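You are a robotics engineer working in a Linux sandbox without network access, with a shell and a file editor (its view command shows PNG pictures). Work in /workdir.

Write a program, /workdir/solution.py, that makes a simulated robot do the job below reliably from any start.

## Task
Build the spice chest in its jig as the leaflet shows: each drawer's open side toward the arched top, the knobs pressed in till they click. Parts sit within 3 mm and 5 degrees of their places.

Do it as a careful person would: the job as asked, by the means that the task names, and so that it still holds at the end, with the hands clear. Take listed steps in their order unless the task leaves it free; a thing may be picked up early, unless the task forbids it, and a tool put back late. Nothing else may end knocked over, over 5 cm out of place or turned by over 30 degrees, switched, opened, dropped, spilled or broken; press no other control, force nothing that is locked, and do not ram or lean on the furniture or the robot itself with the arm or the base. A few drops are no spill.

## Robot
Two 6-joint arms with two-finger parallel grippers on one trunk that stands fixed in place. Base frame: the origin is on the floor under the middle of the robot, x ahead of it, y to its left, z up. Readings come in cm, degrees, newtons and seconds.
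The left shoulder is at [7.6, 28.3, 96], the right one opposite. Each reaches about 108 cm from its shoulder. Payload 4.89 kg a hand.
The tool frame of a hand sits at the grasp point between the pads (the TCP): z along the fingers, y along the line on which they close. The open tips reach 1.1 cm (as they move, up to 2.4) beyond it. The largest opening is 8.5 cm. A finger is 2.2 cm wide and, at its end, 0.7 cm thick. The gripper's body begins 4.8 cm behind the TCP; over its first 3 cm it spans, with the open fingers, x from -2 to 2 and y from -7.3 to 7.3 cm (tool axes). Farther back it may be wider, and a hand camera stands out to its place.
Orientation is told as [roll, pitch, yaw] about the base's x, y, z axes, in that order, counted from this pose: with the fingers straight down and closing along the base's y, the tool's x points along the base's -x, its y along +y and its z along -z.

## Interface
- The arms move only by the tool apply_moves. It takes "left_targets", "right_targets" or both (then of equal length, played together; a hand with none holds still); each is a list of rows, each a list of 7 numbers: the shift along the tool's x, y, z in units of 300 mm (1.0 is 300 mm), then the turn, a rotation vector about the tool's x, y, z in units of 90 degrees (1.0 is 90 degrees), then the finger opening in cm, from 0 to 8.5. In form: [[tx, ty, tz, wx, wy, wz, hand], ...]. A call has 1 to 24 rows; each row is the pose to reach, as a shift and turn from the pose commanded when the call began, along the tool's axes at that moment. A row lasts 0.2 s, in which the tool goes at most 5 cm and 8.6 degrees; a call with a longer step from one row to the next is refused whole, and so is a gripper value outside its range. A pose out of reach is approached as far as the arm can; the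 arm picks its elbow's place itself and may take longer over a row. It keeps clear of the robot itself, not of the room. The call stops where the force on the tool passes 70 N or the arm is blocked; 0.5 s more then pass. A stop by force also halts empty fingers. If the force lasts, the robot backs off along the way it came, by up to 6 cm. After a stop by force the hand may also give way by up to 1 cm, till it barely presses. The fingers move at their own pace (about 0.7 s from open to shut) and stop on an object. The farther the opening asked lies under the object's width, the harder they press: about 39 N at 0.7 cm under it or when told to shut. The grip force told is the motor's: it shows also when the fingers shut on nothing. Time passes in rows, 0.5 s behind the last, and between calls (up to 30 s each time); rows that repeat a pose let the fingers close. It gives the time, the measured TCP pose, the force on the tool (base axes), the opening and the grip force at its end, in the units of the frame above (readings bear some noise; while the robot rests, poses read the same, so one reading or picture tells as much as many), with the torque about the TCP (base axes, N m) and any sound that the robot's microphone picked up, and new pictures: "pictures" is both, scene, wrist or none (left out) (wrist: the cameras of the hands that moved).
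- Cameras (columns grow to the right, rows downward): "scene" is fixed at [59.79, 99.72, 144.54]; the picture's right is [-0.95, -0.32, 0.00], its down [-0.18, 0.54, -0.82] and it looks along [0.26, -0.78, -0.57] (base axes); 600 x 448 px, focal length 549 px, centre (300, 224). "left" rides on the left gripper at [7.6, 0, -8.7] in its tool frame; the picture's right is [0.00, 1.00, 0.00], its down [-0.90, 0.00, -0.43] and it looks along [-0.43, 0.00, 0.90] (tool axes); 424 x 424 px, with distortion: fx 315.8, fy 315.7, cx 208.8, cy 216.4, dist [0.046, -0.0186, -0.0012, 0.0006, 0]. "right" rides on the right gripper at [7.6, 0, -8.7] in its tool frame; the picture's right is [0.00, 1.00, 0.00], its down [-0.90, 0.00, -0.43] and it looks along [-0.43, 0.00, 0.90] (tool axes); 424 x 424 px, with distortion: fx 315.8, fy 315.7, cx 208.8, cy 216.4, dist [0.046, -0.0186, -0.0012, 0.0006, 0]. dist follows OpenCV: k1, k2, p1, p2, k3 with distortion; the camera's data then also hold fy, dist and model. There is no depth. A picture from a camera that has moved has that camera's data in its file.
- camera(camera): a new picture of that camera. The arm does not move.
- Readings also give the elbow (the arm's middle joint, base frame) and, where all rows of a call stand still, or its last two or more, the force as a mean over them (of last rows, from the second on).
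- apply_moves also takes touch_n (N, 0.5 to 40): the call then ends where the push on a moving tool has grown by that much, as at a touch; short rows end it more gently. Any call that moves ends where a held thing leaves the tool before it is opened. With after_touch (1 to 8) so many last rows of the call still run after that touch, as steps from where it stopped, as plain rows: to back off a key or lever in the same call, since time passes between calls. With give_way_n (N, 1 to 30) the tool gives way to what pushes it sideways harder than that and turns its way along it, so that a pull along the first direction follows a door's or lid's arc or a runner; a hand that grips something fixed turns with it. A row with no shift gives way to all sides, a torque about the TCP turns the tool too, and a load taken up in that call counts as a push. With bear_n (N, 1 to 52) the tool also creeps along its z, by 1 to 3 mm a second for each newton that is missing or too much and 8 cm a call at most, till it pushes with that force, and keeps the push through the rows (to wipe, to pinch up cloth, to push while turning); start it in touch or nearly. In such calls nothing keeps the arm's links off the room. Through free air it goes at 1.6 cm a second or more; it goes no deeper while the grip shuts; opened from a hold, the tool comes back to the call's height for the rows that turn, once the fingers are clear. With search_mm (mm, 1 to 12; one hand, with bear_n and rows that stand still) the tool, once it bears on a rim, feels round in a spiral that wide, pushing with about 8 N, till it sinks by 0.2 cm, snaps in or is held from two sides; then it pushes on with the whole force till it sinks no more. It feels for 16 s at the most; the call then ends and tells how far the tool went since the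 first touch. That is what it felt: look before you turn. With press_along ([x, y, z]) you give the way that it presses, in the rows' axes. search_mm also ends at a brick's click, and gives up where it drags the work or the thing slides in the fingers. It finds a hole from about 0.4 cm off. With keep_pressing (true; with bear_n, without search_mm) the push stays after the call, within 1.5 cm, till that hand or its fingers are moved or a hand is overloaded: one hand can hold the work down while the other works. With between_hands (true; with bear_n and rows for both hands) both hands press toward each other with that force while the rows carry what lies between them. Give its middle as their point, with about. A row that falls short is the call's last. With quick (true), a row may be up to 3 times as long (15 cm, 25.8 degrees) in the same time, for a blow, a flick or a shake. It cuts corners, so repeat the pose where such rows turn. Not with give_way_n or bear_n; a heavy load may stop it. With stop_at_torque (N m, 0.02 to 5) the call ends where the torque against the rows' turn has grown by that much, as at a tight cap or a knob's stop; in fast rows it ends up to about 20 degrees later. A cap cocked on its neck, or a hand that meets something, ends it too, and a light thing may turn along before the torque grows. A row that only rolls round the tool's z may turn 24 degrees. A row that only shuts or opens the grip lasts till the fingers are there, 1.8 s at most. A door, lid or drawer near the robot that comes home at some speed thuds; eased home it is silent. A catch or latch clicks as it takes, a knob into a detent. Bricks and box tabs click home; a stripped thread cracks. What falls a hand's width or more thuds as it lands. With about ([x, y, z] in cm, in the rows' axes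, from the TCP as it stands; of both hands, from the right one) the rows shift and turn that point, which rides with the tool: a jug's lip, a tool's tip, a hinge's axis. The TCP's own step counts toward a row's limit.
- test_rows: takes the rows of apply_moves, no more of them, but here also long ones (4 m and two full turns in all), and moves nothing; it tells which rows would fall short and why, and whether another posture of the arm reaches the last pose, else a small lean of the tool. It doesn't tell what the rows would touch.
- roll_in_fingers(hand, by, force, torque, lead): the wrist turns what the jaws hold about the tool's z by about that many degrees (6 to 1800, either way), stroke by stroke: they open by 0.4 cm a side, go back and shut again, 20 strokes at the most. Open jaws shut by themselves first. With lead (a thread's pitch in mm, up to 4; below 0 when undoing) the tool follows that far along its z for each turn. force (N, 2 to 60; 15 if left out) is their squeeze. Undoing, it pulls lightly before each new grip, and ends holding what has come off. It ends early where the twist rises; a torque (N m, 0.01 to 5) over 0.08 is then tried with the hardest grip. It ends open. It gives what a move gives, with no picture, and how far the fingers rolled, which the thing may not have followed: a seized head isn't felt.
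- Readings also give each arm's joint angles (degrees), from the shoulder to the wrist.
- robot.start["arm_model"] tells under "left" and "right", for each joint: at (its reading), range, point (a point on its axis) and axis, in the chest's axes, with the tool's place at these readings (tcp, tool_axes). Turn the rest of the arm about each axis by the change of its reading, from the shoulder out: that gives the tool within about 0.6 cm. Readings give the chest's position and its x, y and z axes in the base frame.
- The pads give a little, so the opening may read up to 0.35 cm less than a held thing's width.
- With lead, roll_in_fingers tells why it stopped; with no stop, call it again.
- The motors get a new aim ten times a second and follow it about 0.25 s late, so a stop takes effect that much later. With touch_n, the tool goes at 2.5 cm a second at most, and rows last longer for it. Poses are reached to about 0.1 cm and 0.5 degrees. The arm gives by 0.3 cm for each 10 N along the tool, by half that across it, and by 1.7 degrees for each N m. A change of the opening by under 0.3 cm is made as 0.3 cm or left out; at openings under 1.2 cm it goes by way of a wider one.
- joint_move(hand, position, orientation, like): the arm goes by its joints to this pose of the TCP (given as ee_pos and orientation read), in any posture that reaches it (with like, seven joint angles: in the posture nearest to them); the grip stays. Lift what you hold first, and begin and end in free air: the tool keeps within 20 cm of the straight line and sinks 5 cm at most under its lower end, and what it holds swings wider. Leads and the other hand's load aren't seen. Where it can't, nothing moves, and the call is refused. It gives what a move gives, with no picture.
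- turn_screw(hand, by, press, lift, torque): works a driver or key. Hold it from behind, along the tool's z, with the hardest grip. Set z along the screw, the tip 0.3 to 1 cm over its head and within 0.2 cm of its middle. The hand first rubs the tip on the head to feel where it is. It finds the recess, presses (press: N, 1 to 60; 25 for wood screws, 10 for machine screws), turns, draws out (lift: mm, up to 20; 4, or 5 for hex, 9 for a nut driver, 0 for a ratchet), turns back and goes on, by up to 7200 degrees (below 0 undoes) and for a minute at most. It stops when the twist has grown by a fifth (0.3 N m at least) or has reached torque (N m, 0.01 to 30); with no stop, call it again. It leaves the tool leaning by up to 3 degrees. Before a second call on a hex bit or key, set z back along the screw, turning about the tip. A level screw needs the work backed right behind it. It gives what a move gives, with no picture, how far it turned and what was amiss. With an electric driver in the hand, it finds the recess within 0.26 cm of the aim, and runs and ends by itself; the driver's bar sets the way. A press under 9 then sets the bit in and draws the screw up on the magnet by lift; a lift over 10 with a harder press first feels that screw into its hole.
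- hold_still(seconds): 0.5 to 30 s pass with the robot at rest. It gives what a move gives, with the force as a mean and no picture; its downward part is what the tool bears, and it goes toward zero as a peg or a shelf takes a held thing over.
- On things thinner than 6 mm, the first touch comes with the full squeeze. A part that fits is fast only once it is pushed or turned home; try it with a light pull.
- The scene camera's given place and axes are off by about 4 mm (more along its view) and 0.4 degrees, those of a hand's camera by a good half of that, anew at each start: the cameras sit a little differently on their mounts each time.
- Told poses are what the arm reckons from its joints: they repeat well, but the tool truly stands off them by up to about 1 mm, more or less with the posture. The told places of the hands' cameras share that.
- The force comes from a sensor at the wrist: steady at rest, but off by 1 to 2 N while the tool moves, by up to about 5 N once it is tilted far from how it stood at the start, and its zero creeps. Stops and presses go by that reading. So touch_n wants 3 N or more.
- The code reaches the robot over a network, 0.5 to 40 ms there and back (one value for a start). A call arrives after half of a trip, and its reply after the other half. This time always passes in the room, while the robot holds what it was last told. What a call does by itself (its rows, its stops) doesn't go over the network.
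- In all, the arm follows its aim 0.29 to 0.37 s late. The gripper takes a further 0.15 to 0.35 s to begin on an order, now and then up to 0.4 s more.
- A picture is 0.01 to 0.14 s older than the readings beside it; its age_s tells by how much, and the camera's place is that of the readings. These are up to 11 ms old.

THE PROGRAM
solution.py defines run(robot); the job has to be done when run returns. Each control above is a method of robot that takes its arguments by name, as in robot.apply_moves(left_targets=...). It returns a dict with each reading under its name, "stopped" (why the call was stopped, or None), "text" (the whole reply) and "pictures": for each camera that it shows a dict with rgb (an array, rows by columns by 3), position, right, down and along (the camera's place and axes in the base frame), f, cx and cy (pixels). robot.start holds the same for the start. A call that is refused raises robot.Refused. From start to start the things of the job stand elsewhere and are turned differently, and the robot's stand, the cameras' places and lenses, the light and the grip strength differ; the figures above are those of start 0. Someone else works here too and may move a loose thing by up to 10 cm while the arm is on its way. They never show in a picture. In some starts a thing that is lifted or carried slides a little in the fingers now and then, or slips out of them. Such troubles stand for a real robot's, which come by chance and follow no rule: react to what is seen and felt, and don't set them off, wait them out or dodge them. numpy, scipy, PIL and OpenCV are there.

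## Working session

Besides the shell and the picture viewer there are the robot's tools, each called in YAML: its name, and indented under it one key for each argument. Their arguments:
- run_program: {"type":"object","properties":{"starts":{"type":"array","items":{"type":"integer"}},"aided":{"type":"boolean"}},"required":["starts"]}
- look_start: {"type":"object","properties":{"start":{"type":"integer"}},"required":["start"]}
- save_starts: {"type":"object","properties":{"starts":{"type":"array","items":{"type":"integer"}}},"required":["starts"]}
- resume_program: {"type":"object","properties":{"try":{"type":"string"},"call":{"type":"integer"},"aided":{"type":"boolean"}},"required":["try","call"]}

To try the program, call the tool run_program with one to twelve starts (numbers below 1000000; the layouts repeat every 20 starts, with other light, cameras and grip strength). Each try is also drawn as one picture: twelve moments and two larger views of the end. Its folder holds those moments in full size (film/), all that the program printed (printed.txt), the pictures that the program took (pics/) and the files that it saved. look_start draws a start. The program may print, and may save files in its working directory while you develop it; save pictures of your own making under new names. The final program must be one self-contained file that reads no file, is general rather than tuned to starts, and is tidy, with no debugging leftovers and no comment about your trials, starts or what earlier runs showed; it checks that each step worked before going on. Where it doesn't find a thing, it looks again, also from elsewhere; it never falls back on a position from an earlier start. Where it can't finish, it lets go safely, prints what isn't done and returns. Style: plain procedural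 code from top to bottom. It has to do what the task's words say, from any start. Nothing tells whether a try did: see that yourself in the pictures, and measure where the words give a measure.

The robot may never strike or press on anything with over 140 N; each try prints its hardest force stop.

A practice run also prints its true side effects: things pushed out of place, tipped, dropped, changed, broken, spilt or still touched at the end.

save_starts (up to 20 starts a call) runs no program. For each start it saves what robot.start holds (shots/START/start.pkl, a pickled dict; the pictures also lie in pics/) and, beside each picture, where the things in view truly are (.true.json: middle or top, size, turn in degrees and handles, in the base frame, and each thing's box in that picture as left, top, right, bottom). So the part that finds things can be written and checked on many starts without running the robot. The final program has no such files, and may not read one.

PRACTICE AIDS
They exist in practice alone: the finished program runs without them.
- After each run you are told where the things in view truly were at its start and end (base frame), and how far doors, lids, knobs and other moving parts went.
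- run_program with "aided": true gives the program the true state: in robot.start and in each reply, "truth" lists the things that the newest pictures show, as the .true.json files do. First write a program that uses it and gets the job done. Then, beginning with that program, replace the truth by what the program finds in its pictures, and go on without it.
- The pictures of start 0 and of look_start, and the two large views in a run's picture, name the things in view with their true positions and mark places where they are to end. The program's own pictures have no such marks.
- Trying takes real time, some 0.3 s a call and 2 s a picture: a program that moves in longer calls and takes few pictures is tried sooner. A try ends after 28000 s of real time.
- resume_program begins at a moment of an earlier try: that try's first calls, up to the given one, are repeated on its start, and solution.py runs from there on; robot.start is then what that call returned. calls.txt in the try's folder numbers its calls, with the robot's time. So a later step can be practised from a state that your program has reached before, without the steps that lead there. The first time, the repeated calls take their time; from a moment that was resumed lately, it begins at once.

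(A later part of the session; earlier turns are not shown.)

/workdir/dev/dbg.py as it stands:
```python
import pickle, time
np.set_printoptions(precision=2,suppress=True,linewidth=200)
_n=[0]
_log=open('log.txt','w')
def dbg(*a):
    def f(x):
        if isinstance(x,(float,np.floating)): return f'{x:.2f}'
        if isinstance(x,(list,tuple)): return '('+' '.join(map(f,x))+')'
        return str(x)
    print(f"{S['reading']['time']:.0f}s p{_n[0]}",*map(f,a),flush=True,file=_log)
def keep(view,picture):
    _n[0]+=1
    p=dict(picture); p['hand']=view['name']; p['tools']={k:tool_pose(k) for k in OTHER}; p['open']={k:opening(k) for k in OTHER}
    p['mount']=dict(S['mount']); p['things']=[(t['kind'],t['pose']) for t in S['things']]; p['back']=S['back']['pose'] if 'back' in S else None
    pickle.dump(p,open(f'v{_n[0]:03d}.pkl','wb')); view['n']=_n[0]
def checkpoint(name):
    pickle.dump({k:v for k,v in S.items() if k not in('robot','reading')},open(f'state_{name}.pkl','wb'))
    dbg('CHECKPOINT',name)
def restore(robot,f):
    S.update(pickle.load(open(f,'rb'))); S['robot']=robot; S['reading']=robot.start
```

View /tmp/a.png

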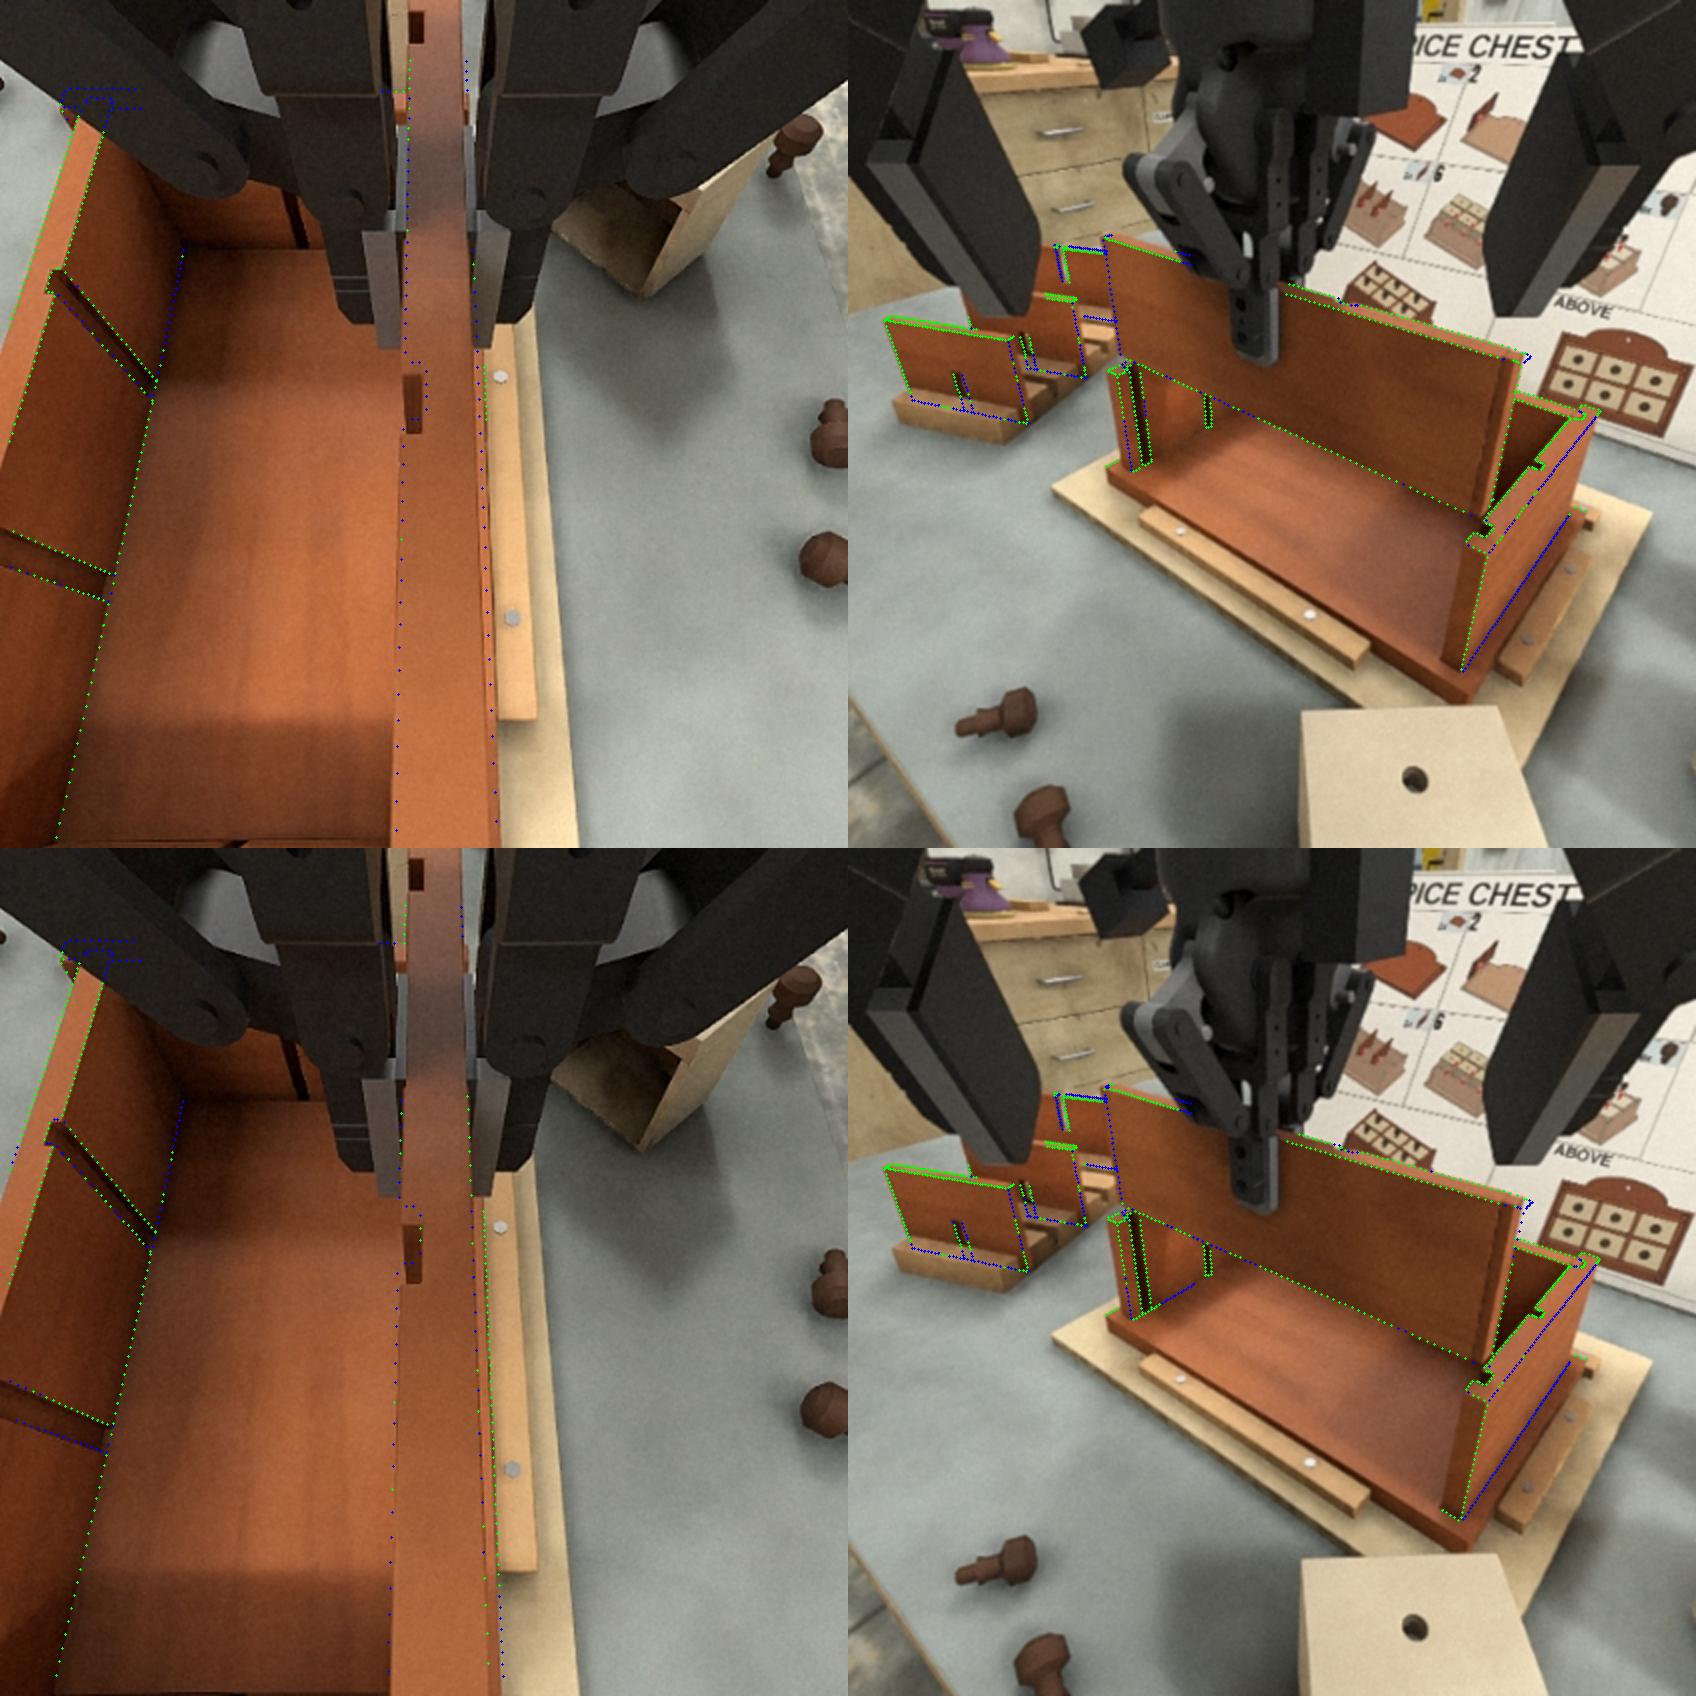

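```bash
cd /workdir/dev; wc -l *.py; cat mk.sh; cat p1_core.py p2_vision.py
```

```text
   37 base0.py
   20 dbg.py
   21 ex1.py
   33 ex2.py
   23 ex3.py
   22 ex4.py
    6 ex5.py
    8 ex6.py
   22 ex7.py
   13 ex8.py
   23 m1.py
   24 m2.py
   12 mont.py
  109 off.py
   13 over.py
  214 p1_core.py
   55 p2_vision.py
  151 p3_fit.py
   86 p4_parts.py
  163 p5_plan.py
  188 p6_survey.py
  146 p7_boards.py
    7 show.py
   27 sim.py
 1423 total
cd /workdir/dev; cat p[0-9]_*.py dbg.py $1 > ../solution.py; python3 -m pyflakes ../solution.py 2>/dev/null || python3 -m py_compile ../solution.py
import itertools

import cv2
import numpy as np
from scipy.spatial.transform import Rotation

# Units are cm, degrees and newtons. A pose is a 4 x 4 matrix in the base frame.

# ---------------------------------------------------------------- poses

X, Y, Z = np.eye(3)
DOWN = np.diag([-1.0, 1.0, -1.0, 1.0])
S = {}


class Trouble(Exception):
    """A step that cannot be carried out as things stand."""


def unit(v):
    return np.asarray(v, float) / np.linalg.norm(v)


def shift(x=0.0, y=0.0, z=0.0):
    pose = np.eye(4)
    pose[:3, 3] = x, y, z
    return pose


def turn(axis, degrees=1.0):
    pose = np.eye(4)
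    pose[:3, :3] = Rotation.from_rotvec(np.asarray(axis, float) * degrees, degrees=True).as_matrix()
    return pose


def inverse(pose):
    back = np.eye(4)
    back[:3, :3] = pose[:3, :3].T
    back[:3, 3] = -pose[:3, :3].T @ pose[:3, 3]
    return back


def carry(pose, points):
    return np.asarray(points, float) @ pose[:3, :3].T + pose[:3, 3]


def rotvec(pose):
    return Rotation.from_matrix(pose[:3, :3]).as_rotvec(degrees=True)


def twist(step):
    return shift(*step[:3]) @ turn(np.degrees(step[3:]))


def untwist(pose):
    return np.r_[pose[:3, 3], np.radians(rotvec(pose))]


def heading(pose):
    return np.degrees(np.arctan2(pose[1, 0], pose[0, 0]))


def wrap(degrees):
    return (degrees + 180.0) % 360.0 - 180.0


def apart(a, b):
    """Distance and angle between two poses."""
    return np.linalg.norm(a[:3, 3] - b[:3, 3]), np.linalg.norm(rotvec(inverse(a) @ b))


def lifted(pose, height):
    return shift(z=height) @ pose


# ---------------------------------------------------------------- arm kinematics

UPPER_ARM, FOREARM, WRIST_SIDE, WRIST_OUT, TOOL_LENGTH = 42.5, 39.2, 13.4, 10.0, 24.2
INWARD = {"left": -1.0, "right": 1.0}
OTHER = {"left": "right", "right": "left"}


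def joints_of(hand, tool, least_bend=12.0):
    """Joint angles (swing, shoulder, elbow, pitch, side lean, spin) for a tool pose, or None."""
    along = tool[:3, 2]
    wrist = tool[:3, 3] - TOOL_LENGTH * along - S["shoulder"][hand]
    far = np.hypot(wrist[0], wrist[1])
    if far < 25.0:
        return None
    swing = np.arctan2(wrist[1], wrist[0]) - np.arcsin(INWARD[hand] * WRIST_SIDE / far)
    out = np.array([np.cos(swing), np.sin(swing), 0.0])
    side = np.array([-out[1], out[0], 0.0])
    pitch = np.arctan2(along @ out, -along[2])
    lean = np.arcsin(np.clip(along @ side, -1, 1))
    axis = np.cos(pitch) * out + np.sin(pitch) * Z
    a, b = wrist @ out - WRIST_OUT * np.cos(pitch), wrist[2] - WRIST_OUT * np.sin(pitch)
    cosine = (a * a + b * b - UPPER_ARM ** 2 - FOREARM ** 2) / (2 * UPPER_ARM * FOREARM)
    if not -0.85 < cosine < np.cos(np.radians(least_bend)):
        return None
    elbow = np.arccos(cosine)
    shoulder = np.arctan2(a, b) - np.arctan2(FOREARM * np.sin(elbow), UPPER_ARM + FOREARM * cosine)
    spin = np.arctan2(-(tool[:3, 1] @ axis), -(tool[:3, 0] @ axis))
    joints = np.degrees([swing, shoulder, elbow, pitch, lean, spin])
    return joints if abs(joints[4]) < 68.0 and abs(joints[5]) < 172.0 else None


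def arm_points(hand, joints):
    """The tool pose and the arm's joint centres for these joint angles."""
    swing, shoulder, elbow, pitch, lean, spin = np.radians(joints)
    out = np.array([np.cos(swing), np.sin(swing), 0.0])
    side = np.array([-out[1], out[0], 0.0])
    knee = S["shoulder"][hand] + UPPER_ARM * (np.sin(shoulder) * out + np.cos(shoulder) * Z)
    end = knee + FOREARM * (np.sin(shoulder + elbow) * out + np.cos(shoulder + elbow) * Z)
    axis = np.cos(pitch) * out + np.sin(pitch) * Z
    first = end + INWARD[hand] * WRIST_SIDE * side
    wrist = first + WRIST_OUT * axis
    along = np.cos(lean) * (np.sin(pitch) * out - np.cos(pitch) * Z) + np.sin(lean) * side
    across = np.cross(axis, along)
    tool = np.eye(4)
    tool[:3, 0] = -np.cos(spin) * axis - np.sin(spin) * across
    tool[:3, 1] = np.cos(spin) * across - np.sin(spin) * axis
    tool[:3, 2] = along
    tool[:3, 3] = wrist + TOOL_LENGTH * along
    return tool, (knee, end, first, wrist)


# ---------------------------------------------------------------- moving

def begin(robot):
    S.update(robot=robot, reading=robot.start, command={}, grip={}, shoulder={}, fixtures={}, things=[], placed={},
             held={hand: None for hand in OTHER}, mount={name: np.eye(4) for name in (*OTHER, "scene")})
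    for hand in OTHER:
        S["shoulder"][hand] = np.add(robot.start["chest position"], robot.start["arm_model"][hand]["point"][0])
        S["command"][hand] = tool_pose(hand)
        S["grip"][hand] = min(8.5, robot.start[hand + "_grip_width"])


def tool_pose(hand):
    pose = shift(*S["reading"][hand + "_ee_pos"])
    pose[:3, :3] = Rotation.from_euler("xyz", S["reading"][hand + "_orientation"], degrees=True).as_matrix()
    return pose @ DOWN


def opening(hand):
    return S["reading"][hand + "_grip_width"]


def force(hand):
    return np.array(S["reading"].get(hand + "_mean force") or S["reading"][hand + "_wrist_force"], float)


def torque(hand):
    return np.array(S["reading"][hand + "_wrist_torque"], float)


def play(hand, poses, **options):
    """Runs the tool through the poses, one to a row. Returns why it was stopped, or None."""
    for first in range(0, len(poses), 24):
        part = poses[first:first + 24]
        steps = [inverse(S["command"][hand]) @ pose for pose in part]
        rows = [[*(step[:3, 3] / 30.0), *(rotvec(step) / 90.0), S["grip"][hand]] for step in steps]
        S["reading"] = S["robot"].apply_moves(**{hand + "_targets": np.array(rows).tolist()}, **options)
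        if S["held"][hand] is not None:
            S["held"][hand]["pose"] = tool_pose(hand) @ inverse(S["held"][hand]["grasp"])
        if S["reading"]["stopped"] or "bear_n" in options or "give_way_n" in options:
            S["command"][hand] = tool_pose(hand)
            return S["reading"]["stopped"]
        S["command"][hand] = part[-1]
    return None


def line(start, goal, step=3.0):
    """Poses along the straight way between two poses."""
    distance, angle = apart(start, goal)
    count = max(1, int(np.ceil(max(distance / step, angle / 7.0))))
    spin = rotvec(inverse(start) @ goal)
    poses = []
    for part in np.arange(1, count + 1) / count:
        pose = start @ turn(spin, part)
        pose[:3, 3] = start[:3, 3] + part * (goal[:3, 3] - start[:3, 3])
        poses.append(pose)
    return poses


def sweep(hand, start, goal, step=4.0):
    """Poses along the way on which all joints turn evenly, eased at both ends; None if out of reach."""
    first, last = joints_of(hand, start, 0.0), joints_of(hand, goal, 0.0)
    if first is None or last is None:
        return None
    parts = np.linspace(0, 1, 13)
    probes = [arm_points(hand, first + part * (last - first))[0] for part in parts]
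    need = max(max(d / step, a / 7.5) for d, a in map(apart, probes, probes[1:])) * 12
    speeds = np.array([0.35, 0.7] + [1.0] * max(0, int(np.ceil(need - 2.1))) + [0.7, 0.35])
    parts = np.cumsum(speeds) / speeds.sum()
    return [arm_points(hand, first + part * (last - first))[0] for part in parts[:-1]] + [goal]


def settle(hand, poses, **options):
    """Plays a way and lets the arm come to rest. The reckoned command is drawn a little toward the reading."""
    stopped = play(hand, poses + poses[-1:] * 2, **options)
    if not stopped and max(np.divide(apart(tool_pose(hand), poses[-1]), (0.25, 0.7))) > 1:
        stopped = play(hand, poses[-1:] * 4)
    off = untwist(inverse(S["command"][hand]) @ tool_pose(hand))
    if np.linalg.norm(off[:3]) < 0.5:
        S["command"][hand] = S["command"][hand] @ twist(0.25 * off)
    return stopped


def set_grip(hand, width):
    S["grip"][hand] = float(np.clip(width, 0.0, 8.5))
    play(hand, [S["command"][hand]] * 3)
    return opening(hand)


# ---------------------------------------------------------------- cameras

def make_view(name, picture):
    """A picture with its lens and its camera's told pose (x right, y down, z along the view)."""
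    told = shift(*picture["position"])
    told[:3, :3] = Rotation.from_matrix(np.array([picture[k] for k in ("right", "down", "along")]).T).as_matrix()
    return {"name": name, "rgb": np.asarray(picture["rgb"], np.float32), "told": told, "nudge": np.eye(4),
            "lens": np.array([[picture["f"], 0, picture["cx"] - 0.5],
                              [0, picture.get("fy", picture["f"]), picture["cy"] - 0.5], [0, 0, 1.0]]),
            "dist": np.array(picture.get("dist", np.zeros(5)), float), "blockers": []}


def camera_pose(view):
    return view["told"] @ view["nudge"] @ S["mount"][view["name"]]


def to_pixels(view, local):
    """Pixel places of points that are given in the camera's own axes."""
    depth = np.maximum(local[..., 2], 1e-3)
    x, y = np.clip(local[..., 0] / depth, -1.6, 1.6), np.clip(local[..., 1] / depth, -1.6, 1.6)
    k1, k2, p1, p2, k3 = view["dist"]
    r2 = x * x + y * y
    bend = 1 + r2 * (k1 + r2 * (k2 + r2 * k3))
    u = x * bend + 2 * p1 * x * y + p2 * (r2 + 2 * x * x)
    v = y * bend + p1 * (r2 + 2 * y * y) + 2 * p2 * x * y
    lens = view["lens"]
    return np.stack([lens[0, 0] * u + lens[0, 2], lens[1, 1] * v + lens[1, 2]], -1)


def project(view, points):
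    return to_pixels(view, carry(inverse(camera_pose(view)), points))


def rays(view, pixels):
    flat = cv2.undistortPoints(np.asarray(pixels, float).reshape(-1, 1, 2), view["lens"], view["dist"]).reshape(-1, 2)
    return np.c_[flat, np.ones(len(flat))] @ camera_pose(view)[:3, :3].T


def on_level(view, pixels, height):
    """Where the pixels' rays meet a level plane."""
    origin, ways = camera_pose(view)[:3, 3], rays(view, pixels)
    return origin + ways * ((height - origin[2]) / np.minimum(ways[:, 2], -1e-3))[:, None]


def sample(image, pixels):
    pixels = np.asarray(pixels, np.float32)
    x = np.clip(pixels[..., 0], 0, image.shape[1] - 1.001)
    y = np.clip(pixels[..., 1], 0, image.shape[0] - 1.001)
    i, j = y.astype(int), x.astype(int)
    a, b = y - i, x - j
    if image.ndim == 3:
        a, b = a[..., None], b[..., None]
    return (image[i, j] * (1 - b) + image[i, j + 1] * b) * (1 - a) + (image[i + 1, j] * (1 - b) + image[i + 1, j + 1] * b) * a
```

```bash
cd /workdir/dev; cat p3_fit.py p4_parts.py
```

```text
# ---------------------------------------------------------------- fitting shapes to pictures

BRIGHT, REDDER, DEEPER, EITHER, UNUSED = (0.5, 0.3, 0.2), (1.0, -0.7, -0.1), (0.5, -1.0, 0.0), (0.0,) * 3, (np.nan,) * 3


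def box(low, high, pose=np.eye(4)):
    """A box as (pose of its middle, half sizes)."""
    low, high = np.minimum(low, high).astype(float), np.maximum(low, high).astype(float)
    return pose @ shift(*(low + high) / 2), (high - low) / 2


def tip_reach(width):
    """How far the finger tips stand beyond the TCP at this opening."""
    return np.sqrt(5.715 ** 2 - (width / 2 - 0.6) ** 2) - 3.3


def hand_boxes(tool, width):
    tip = tip_reach(width)
    boxes = [box((-2.0, -7.3, -7.8), (2.0, 7.3, -4.8), tool), box((-4.2, -4.2, -28.0), (4.2, 4.2, -7.8), tool)]
    for side in (1, -1):
        boxes.append(box((-1.15, side * width / 2, tip - 4.0), (1.15, side * (width / 2 + 0.8), tip), tool))
        boxes.append(box((-1.5, side * (width / 2 + 0.5), -4.8), (1.5, side * (width / 2 + 2.6), tip - 2.2), tool))
    return boxes


def hidden(origin, points, boxes, margin):
    """Which points are screened from the origin by one of the boxes."""
    screened = np.zeros(len(points), bool)
    for pose, half in boxes:
        back = inverse(pose)
        start = carry(back, origin)
        way = carry(back, points) - start
        way[np.abs(way) < 1e-9] = 1e-9
        a, b = (-half - margin - start) / way, (half + margin - start) / way
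        enter, leave = np.minimum(a, b).max(1), np.maximum(a, b).min(1)
        screened |= (enter < leave) & (enter < 1) & (leave > 0)
    return screened


def rim(corners, normal, crease, outline, gap=0.3, closed=True):
    """Points along a face's outline, which runs counterclockwise round its material.

    Each row holds the point, the edge's direction, the face's normal and two sets of colour weights under
    which the face is the brighter side: one for where the adjoining face shows, one for where it does not.
    """
    corners = np.asarray(corners, float)
    rows = []
    for a, b in list(zip(corners, np.roll(corners, -1, 0)))[:None if closed else -1]:
        length = np.linalg.norm(b - a)
        inset = min(0.15, length * 0.35)
        for at in np.linspace(inset, length - inset, max(2, int(length / gap) + 1)):
            rows.append([*(a + (b - a) * at / length), *((b - a) / length), *normal, *crease, *outline])
    return np.array(rows)


def oblong(x0, x1, y0, y1, z):
    return [(x0, y0, z), (x1, y0, z), (x1, y1, z), (x0, y1, z)]


def find_edges(view, body, others, reach):
    """Looks across each visible outline point for its edge in the picture."""
    pose, edges = body["pose"], body["edges"]
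    camera = camera_pose(view)
    points, along, normal = carry(pose, edges[:, :3]), edges[:, 3:6] @ pose[:3, :3].T, edges[:, 6:9] @ pose[:3, :3].T
    sight = camera[:3, 3] - points
    sight /= np.linalg.norm(sight, axis=1)[:, None]
    pixels = project(view, points)
    size = np.array(view["rgb"].shape[1::-1])
    colours = np.where(((sight * np.cross(along, normal)).sum(1) > 0)[:, None], edges[:, 9:12], edges[:, 12:15])
    index = np.flatnonzero(~np.isnan(colours[:, 0]) & ((sight * normal).sum(1) > 0.15) & (-sight @ camera[:3, 2] > 0.5)
                           & (np.abs((sight * along).sum(1)) < 0.97) & np.all((pixels > 4) & (pixels < size - 5), 1))
    index = index[~hidden(camera[:3, 3], points[index], [(pose @ p, h) for p, h in body["boxes"]], -0.04)]
    screens = view["blockers"] + [(other["pose"] @ p, h) for other in others for p, h in other["boxes"]]
    index = index[~hidden(camera[:3, 3], points[index], screens, body.get("margin", 0.08))]
    if not len(index):
        return index, np.zeros((0, 2)), np.zeros((0, 2)), np.zeros(0)
    points, along, normal, pixels = points[index], along[index], normal[index], pixels[index]
    tangent = project(view, points + 0.02 * along) - pixels
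    tangent /= np.linalg.norm(tangent, axis=1)[:, None]
    across = tangent[:, ::-1] * (1, -1)
    across *= np.sign(((project(view, points + 0.02 * np.cross(normal, along)) - pixels) * across).sum(1))[:, None]
    offsets = np.arange(-reach - 2.5, reach + 2.51, 0.5)
    spots = pixels[:, None] + offsets[None, :, None] * across[:, None]
    profile = sum(sample(view["rgb"], spots + side * tangent[:, None]) for side in (-1.2, 0, 1.2)) / 3
    slope = (profile[:, 3:-1] - profile[:, 1:-3]) * 0.6 + (profile[:, 4:] - profile[:, :-4]) * 0.3
    colour = colours[index]
    strength = np.where(colour.any(1)[:, None], (slope * colour[:, None]).sum(2), np.linalg.norm(slope, axis=2) * 0.6)
    offsets = offsets[2:-2]
    peak = (strength[:, 1:-1] >= strength[:, :-2]) & (strength[:, 1:-1] > strength[:, 2:])
    best = 1 + np.argmax(peak * np.sqrt(np.maximum(strength[:, 1:-1], 0)) / (1 + (offsets[1:-1] / reach) ** 2), 1)
    rows = np.arange(len(best))
    low, top, high = (strength[rows, best + k] for k in (-1, 0, 1))
    at = offsets[best] + 0.25 * np.clip((high - low) / np.maximum(2 * top - low - high, 1e-6), -1, 1)
    weight = peak[rows, best - 1] * np.clip((top - 4.0) / 12.0, 0, 1)
    return index, pixels + at[:, None] * across, across, weight


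def spread(x, y, z, roll, pitch, yaw):
    return np.maximum([x, y, z, *np.radians([roll, pitch, yaw])], 1e-6)


def share(hits):
    return hits[:, 0].sum() / max(hits[:, 1].sum(), 1)


def fit(views, bodies, reaches, loose=0.3, mounts=()):
    """Moves the bodies, and a little the cameras, till the bodies' outlines lie on the pictures' edges.

    A body's "spread" says how far it may stray, in its own axes, from where it was at first. Each body
    gets a "score": the share of its visible outline that has found an edge close by. Its "hits" count,
    for each outline point, the pictures in which it found one and those in which it showed.
    """
    blocks = [(body, "pose", body["pose"], body["spread"]) for body in bodies]
    blocks += [(view, "nudge", np.eye(4), loose * spread(0.1, 0.1, 0.1, 0.15, 0.15, 0.15)) for view in views]
    blocks += [(S["mount"], name, np.eye(4), spread(0.25, 0.25, 0.3, 0.3, 0.3, 0.3)) for name in mounts]
    for reach in reaches:
        found = [(v, b, find_edges(view, body, [o for o in bodies if o is not body], reach))
                 for v, view in enumerate(views) for b, body in enumerate(bodies) if len(body["edges"])]
        for _ in range(3):
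            weights = np.concatenate([block[3] ** -2 for block in blocks])
            matrix = np.diag(weights)
            pull = -weights * np.concatenate([untwist(inverse(first) @ owner[key]) for owner, key, first, _ in blocks])
            for body in bodies:
                body["hits"] = np.zeros((len(body["edges"]), 2))
            for v, b, (index, targets, across, weight) in found:
                if not len(index):
                    continue
                view, body = views[v], bodies[b]
                relative = inverse(camera_pose(view)) @ body["pose"]
                own = body["edges"][index, :3]
                local = carry(relative, own)
                pixels = to_pixels(view, local)
                miss = ((targets - pixels) * across).sum(1)
                gradient = np.stack([((to_pixels(view, local + 1e-3 * e) - pixels) * across).sum(1) * 1e3 for e in np.eye(3)], 1)
                turned = gradient @ relative[:3, :3]
                by_camera = -np.c_[gradient, np.cross(local, gradient)]
                parts = [(b, np.c_[turned, np.cross(own, turned)]), (len(bodies) + v, by_camera)]
                if view["name"] in mounts:
                    parts.append((len(bodies) + len(views) + mounts.index(view["name"]), by_camera))
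                columns = np.concatenate([np.arange(6) + 6 * k for k, _ in parts])
                jacobian = np.hstack([part for _, part in parts])
                trust = 2.0 * weight / (1 + (miss / max(0.35, 0.3 * reach)) ** 2) ** 2 / max(1.0, reach / 2) ** 2
                matrix[np.ix_(columns, columns)] += jacobian.T @ (jacobian * trust[:, None])
                pull[columns] += jacobian.T @ (miss * trust)
                body["hits"][index] += np.c_[(np.abs(miss) < 0.8) & (weight > 0.1), np.ones(len(index))]
            for (owner, key, _, _), step in zip(blocks, np.linalg.solve(matrix, pull).reshape(-1, 6)):
                owner[key] = owner[key] @ twist(step)
    for body in bodies:
        body["score"], body["seen"] = share(body["hits"]), body["hits"][:, 1].sum()


# ---------------------------------------------------------------- the kit's shapes

# A board's origin is the middle of its top edge: x along it, z up, its slots toward +y.
# For each kind: half length, half thickness, height.
BOARDS = {"side": (7.075, 0.485, 7.9), "end": (11.12, 0.5, 7.2), "shelf": (11.12, 0.4, 7.2), "divider": (5.55, 0.4, 7.2)}
RACK_ORDER = ("divider", "side", "divider", "side", "end", "shelf", "end")
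RACK_PITCH, RACK_FLOOR, RACK_HEIGHT = 3.9, 0.8, 2.3
SIDE_Y, END_X, DIVIDER_Y, CHEST_HEIGHT, BACK_TOP = 11.65, 5.8, 3.85, 7.2, 2.33
TENON, NOTCH, BEVEL = 0.48, 0.435, 0.1
# A drawer's origin is the middle of its front, which faces up; its open side is toward +y.
DRAWER = np.array([3.4, 2.4, 7.2])
# A knob's origin is the middle of its head, with the peg toward -z. Its outline as (z, radius):
KNOB = np.array([(-2.5, 0.25), (-2.38, 0.37), (-1.6, 0.37), (-1.599, 0.62), (-1.2, 0.5), (-0.7, 0.5),
                 (-0.4, 1.0), (0.4, 1.0), (0.7, 0.58)])
FREE = spread(1.0, 1.0, 1.0, 10.0, 10.0, 10.0)
STANDING = spread(0.5, 0.5, 0.05, 0.2, 0.2, 4.0)
SEATED = spread(0.06, 0.06, 0.02, 0.3, 0.1, 0.4)


def circle(x, y, z, radius, corners=14):
    """A hole's outline."""
    angles = -np.arange(corners) * 2 * np.pi / corners
    return np.c_[x + radius * np.cos(angles), y + radius * np.sin(angles), np.full(corners, z)]


def back_board(pose):
    """The arched back; its origin is the middle of its upper face, with x toward the arch."""
    outline = rim(oblong(-7.9, 7.9, -12.95, 12.95, 0), Z, UNUSED, DEEPER)
    edges = [outline[(outline[:, 0] < 7.89) | (np.abs(outline[:, 1]) > 8.6)]]
    for y in (SIDE_Y, -SIDE_Y):
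        edges.append(rim(oblong(-7.14, 7.14, y - 0.54, y + 0.54, 0)[::-1], Z, BRIGHT, BRIGHT, 0.25))
    return {"kind": "back", "pose": pose, "edges": np.vstack(edges), "spread": STANDING,
            "boxes": [box((-7.9, -12.95, -1.5), (7.9, 12.95, -0.15))]}


def board(kind, pose, against=REDDER):
    length, half, height = BOARDS[kind]
    slots = {"side": [(END_X, 0.39, 0.475, 0.5), (0, 0.29, 0.375, 0.5), (-END_X, 0.39, 0.475, 0.5)],
             "end": [(DIVIDER_Y, NOTCH, NOTCH, 0.3), (-DIVIDER_Y, NOTCH, NOTCH, 0.3)]}.get(kind, [])
    spans = [(-length, length)]
    notches = {"shelf": [(DIVIDER_Y, 0.0), (-DIVIDER_Y, 0.0)], "divider": [(0.0, -height)]}.get(kind, [])
    if kind == "shelf":
        spans = [(-length, -DIVIDER_Y - NOTCH), (NOTCH - DIVIDER_Y, DIVIDER_Y - NOTCH), (DIVIDER_Y + NOTCH, length)]
    edges = []
    for x0, x1 in spans:
        top = oblong(x0, x1, -half, half, 0)
        for x, mouth, root, depth in slots:
            top[-1:-1] = [(x + mouth, half, 0), (x + root, half - depth, 0), (x - root, half - depth, 0), (x - mouth, half, 0)]
        edges.append(rim(top, Z, BRIGHT, against, 0.25))
    edges = np.vstack(edges)
    reach = length + (TENON if length > 10 else 0)
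    if reach > length:
        edges = edges[np.abs(edges[:, 0]) < length - 0.01]
        for end in (1, -1):
            tail = [(end * length, end * (0.15 - half), 0), (end * reach, end * (0.07 - half), 0),
                    (end * reach, end * (half - 0.07), 0), (end * length, end * (half - 0.15), 0)]
            edges = np.vstack([edges, rim(tail, Z, BRIGHT, against, 0.2, closed=False)])
    faces = []
    for side in (1, -1):
        y, out = side * half, side * (half - 0.07 if reach > length else half)
        lines = [[(side * length, y, BEVEL - height), (-side * length, y, BEVEL - height)],
                 [(side * reach, out, 0), (side * reach, out, -height)], [(-side * reach, out, -height), (-side * reach, out, 0)]]
        gaps = [(x, NOTCH, z, -height / 2) for x, z in notches] + [(x, mouth, 0, -height) for x, mouth, _, _ in slots if side > 0]
        for x, width, z0, z1 in gaps:
            high, low = max(z0, z1), min(z0, z1)
            lines += [[(x + side * width, y, low), (x + side * width, y, high)], [(x - side * width, y, high), (x - side * width, y, low)]]
        faces += [rim(ends, side * Y, EITHER, EITHER, 0.35, closed=False) for ends in lines]
    solid = half - (slots[0][3] if slots else 0)
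    cuts = sorted([-length, length] + [x + side * mouth for x, mouth, _, _ in slots for side in (1, -1)])
    boxes = [box((x0, -half, -height), (x1, half, 0)) for x0, x1 in (zip(cuts[::2], cuts[1::2]) if slots else spans)]
    boxes += [box((-length, -half, -height), (length, solid, 0 if slots else -height / 2))]
    return {"kind": kind, "pose": pose, "edges": np.vstack([edges] + faces), "boxes": boxes, "spread": STANDING,
            "hull": box((-reach, -half, -height), (reach, half, 0))}


def drawer(pose):
    x, y, height = DRAWER
    edges = [rim(oblong(-x, x, -y, y, 0), Z, BRIGHT, BRIGHT, 0.25), rim(circle(0, 0, 0, 0.4), Z, BRIGHT, BRIGHT)]
    for normal, wide in ((X, y), (-X, y), (Y, x), (-Y, x)):
        middle, along = normal * DRAWER, np.cross(Z, normal) * wide
        corners = [middle - along, middle - along - height * Z, middle + along - height * Z, middle + along]
        edges.append(rim(corners, normal, EITHER, EITHER, 0.4, closed=False))
    hull = box((-x, -y, -height), (x, y, 0))
    return {"kind": "drawer", "pose": pose, "edges": np.vstack(edges), "boxes": [hull], "hull": hull, "spread": STANDING}
```

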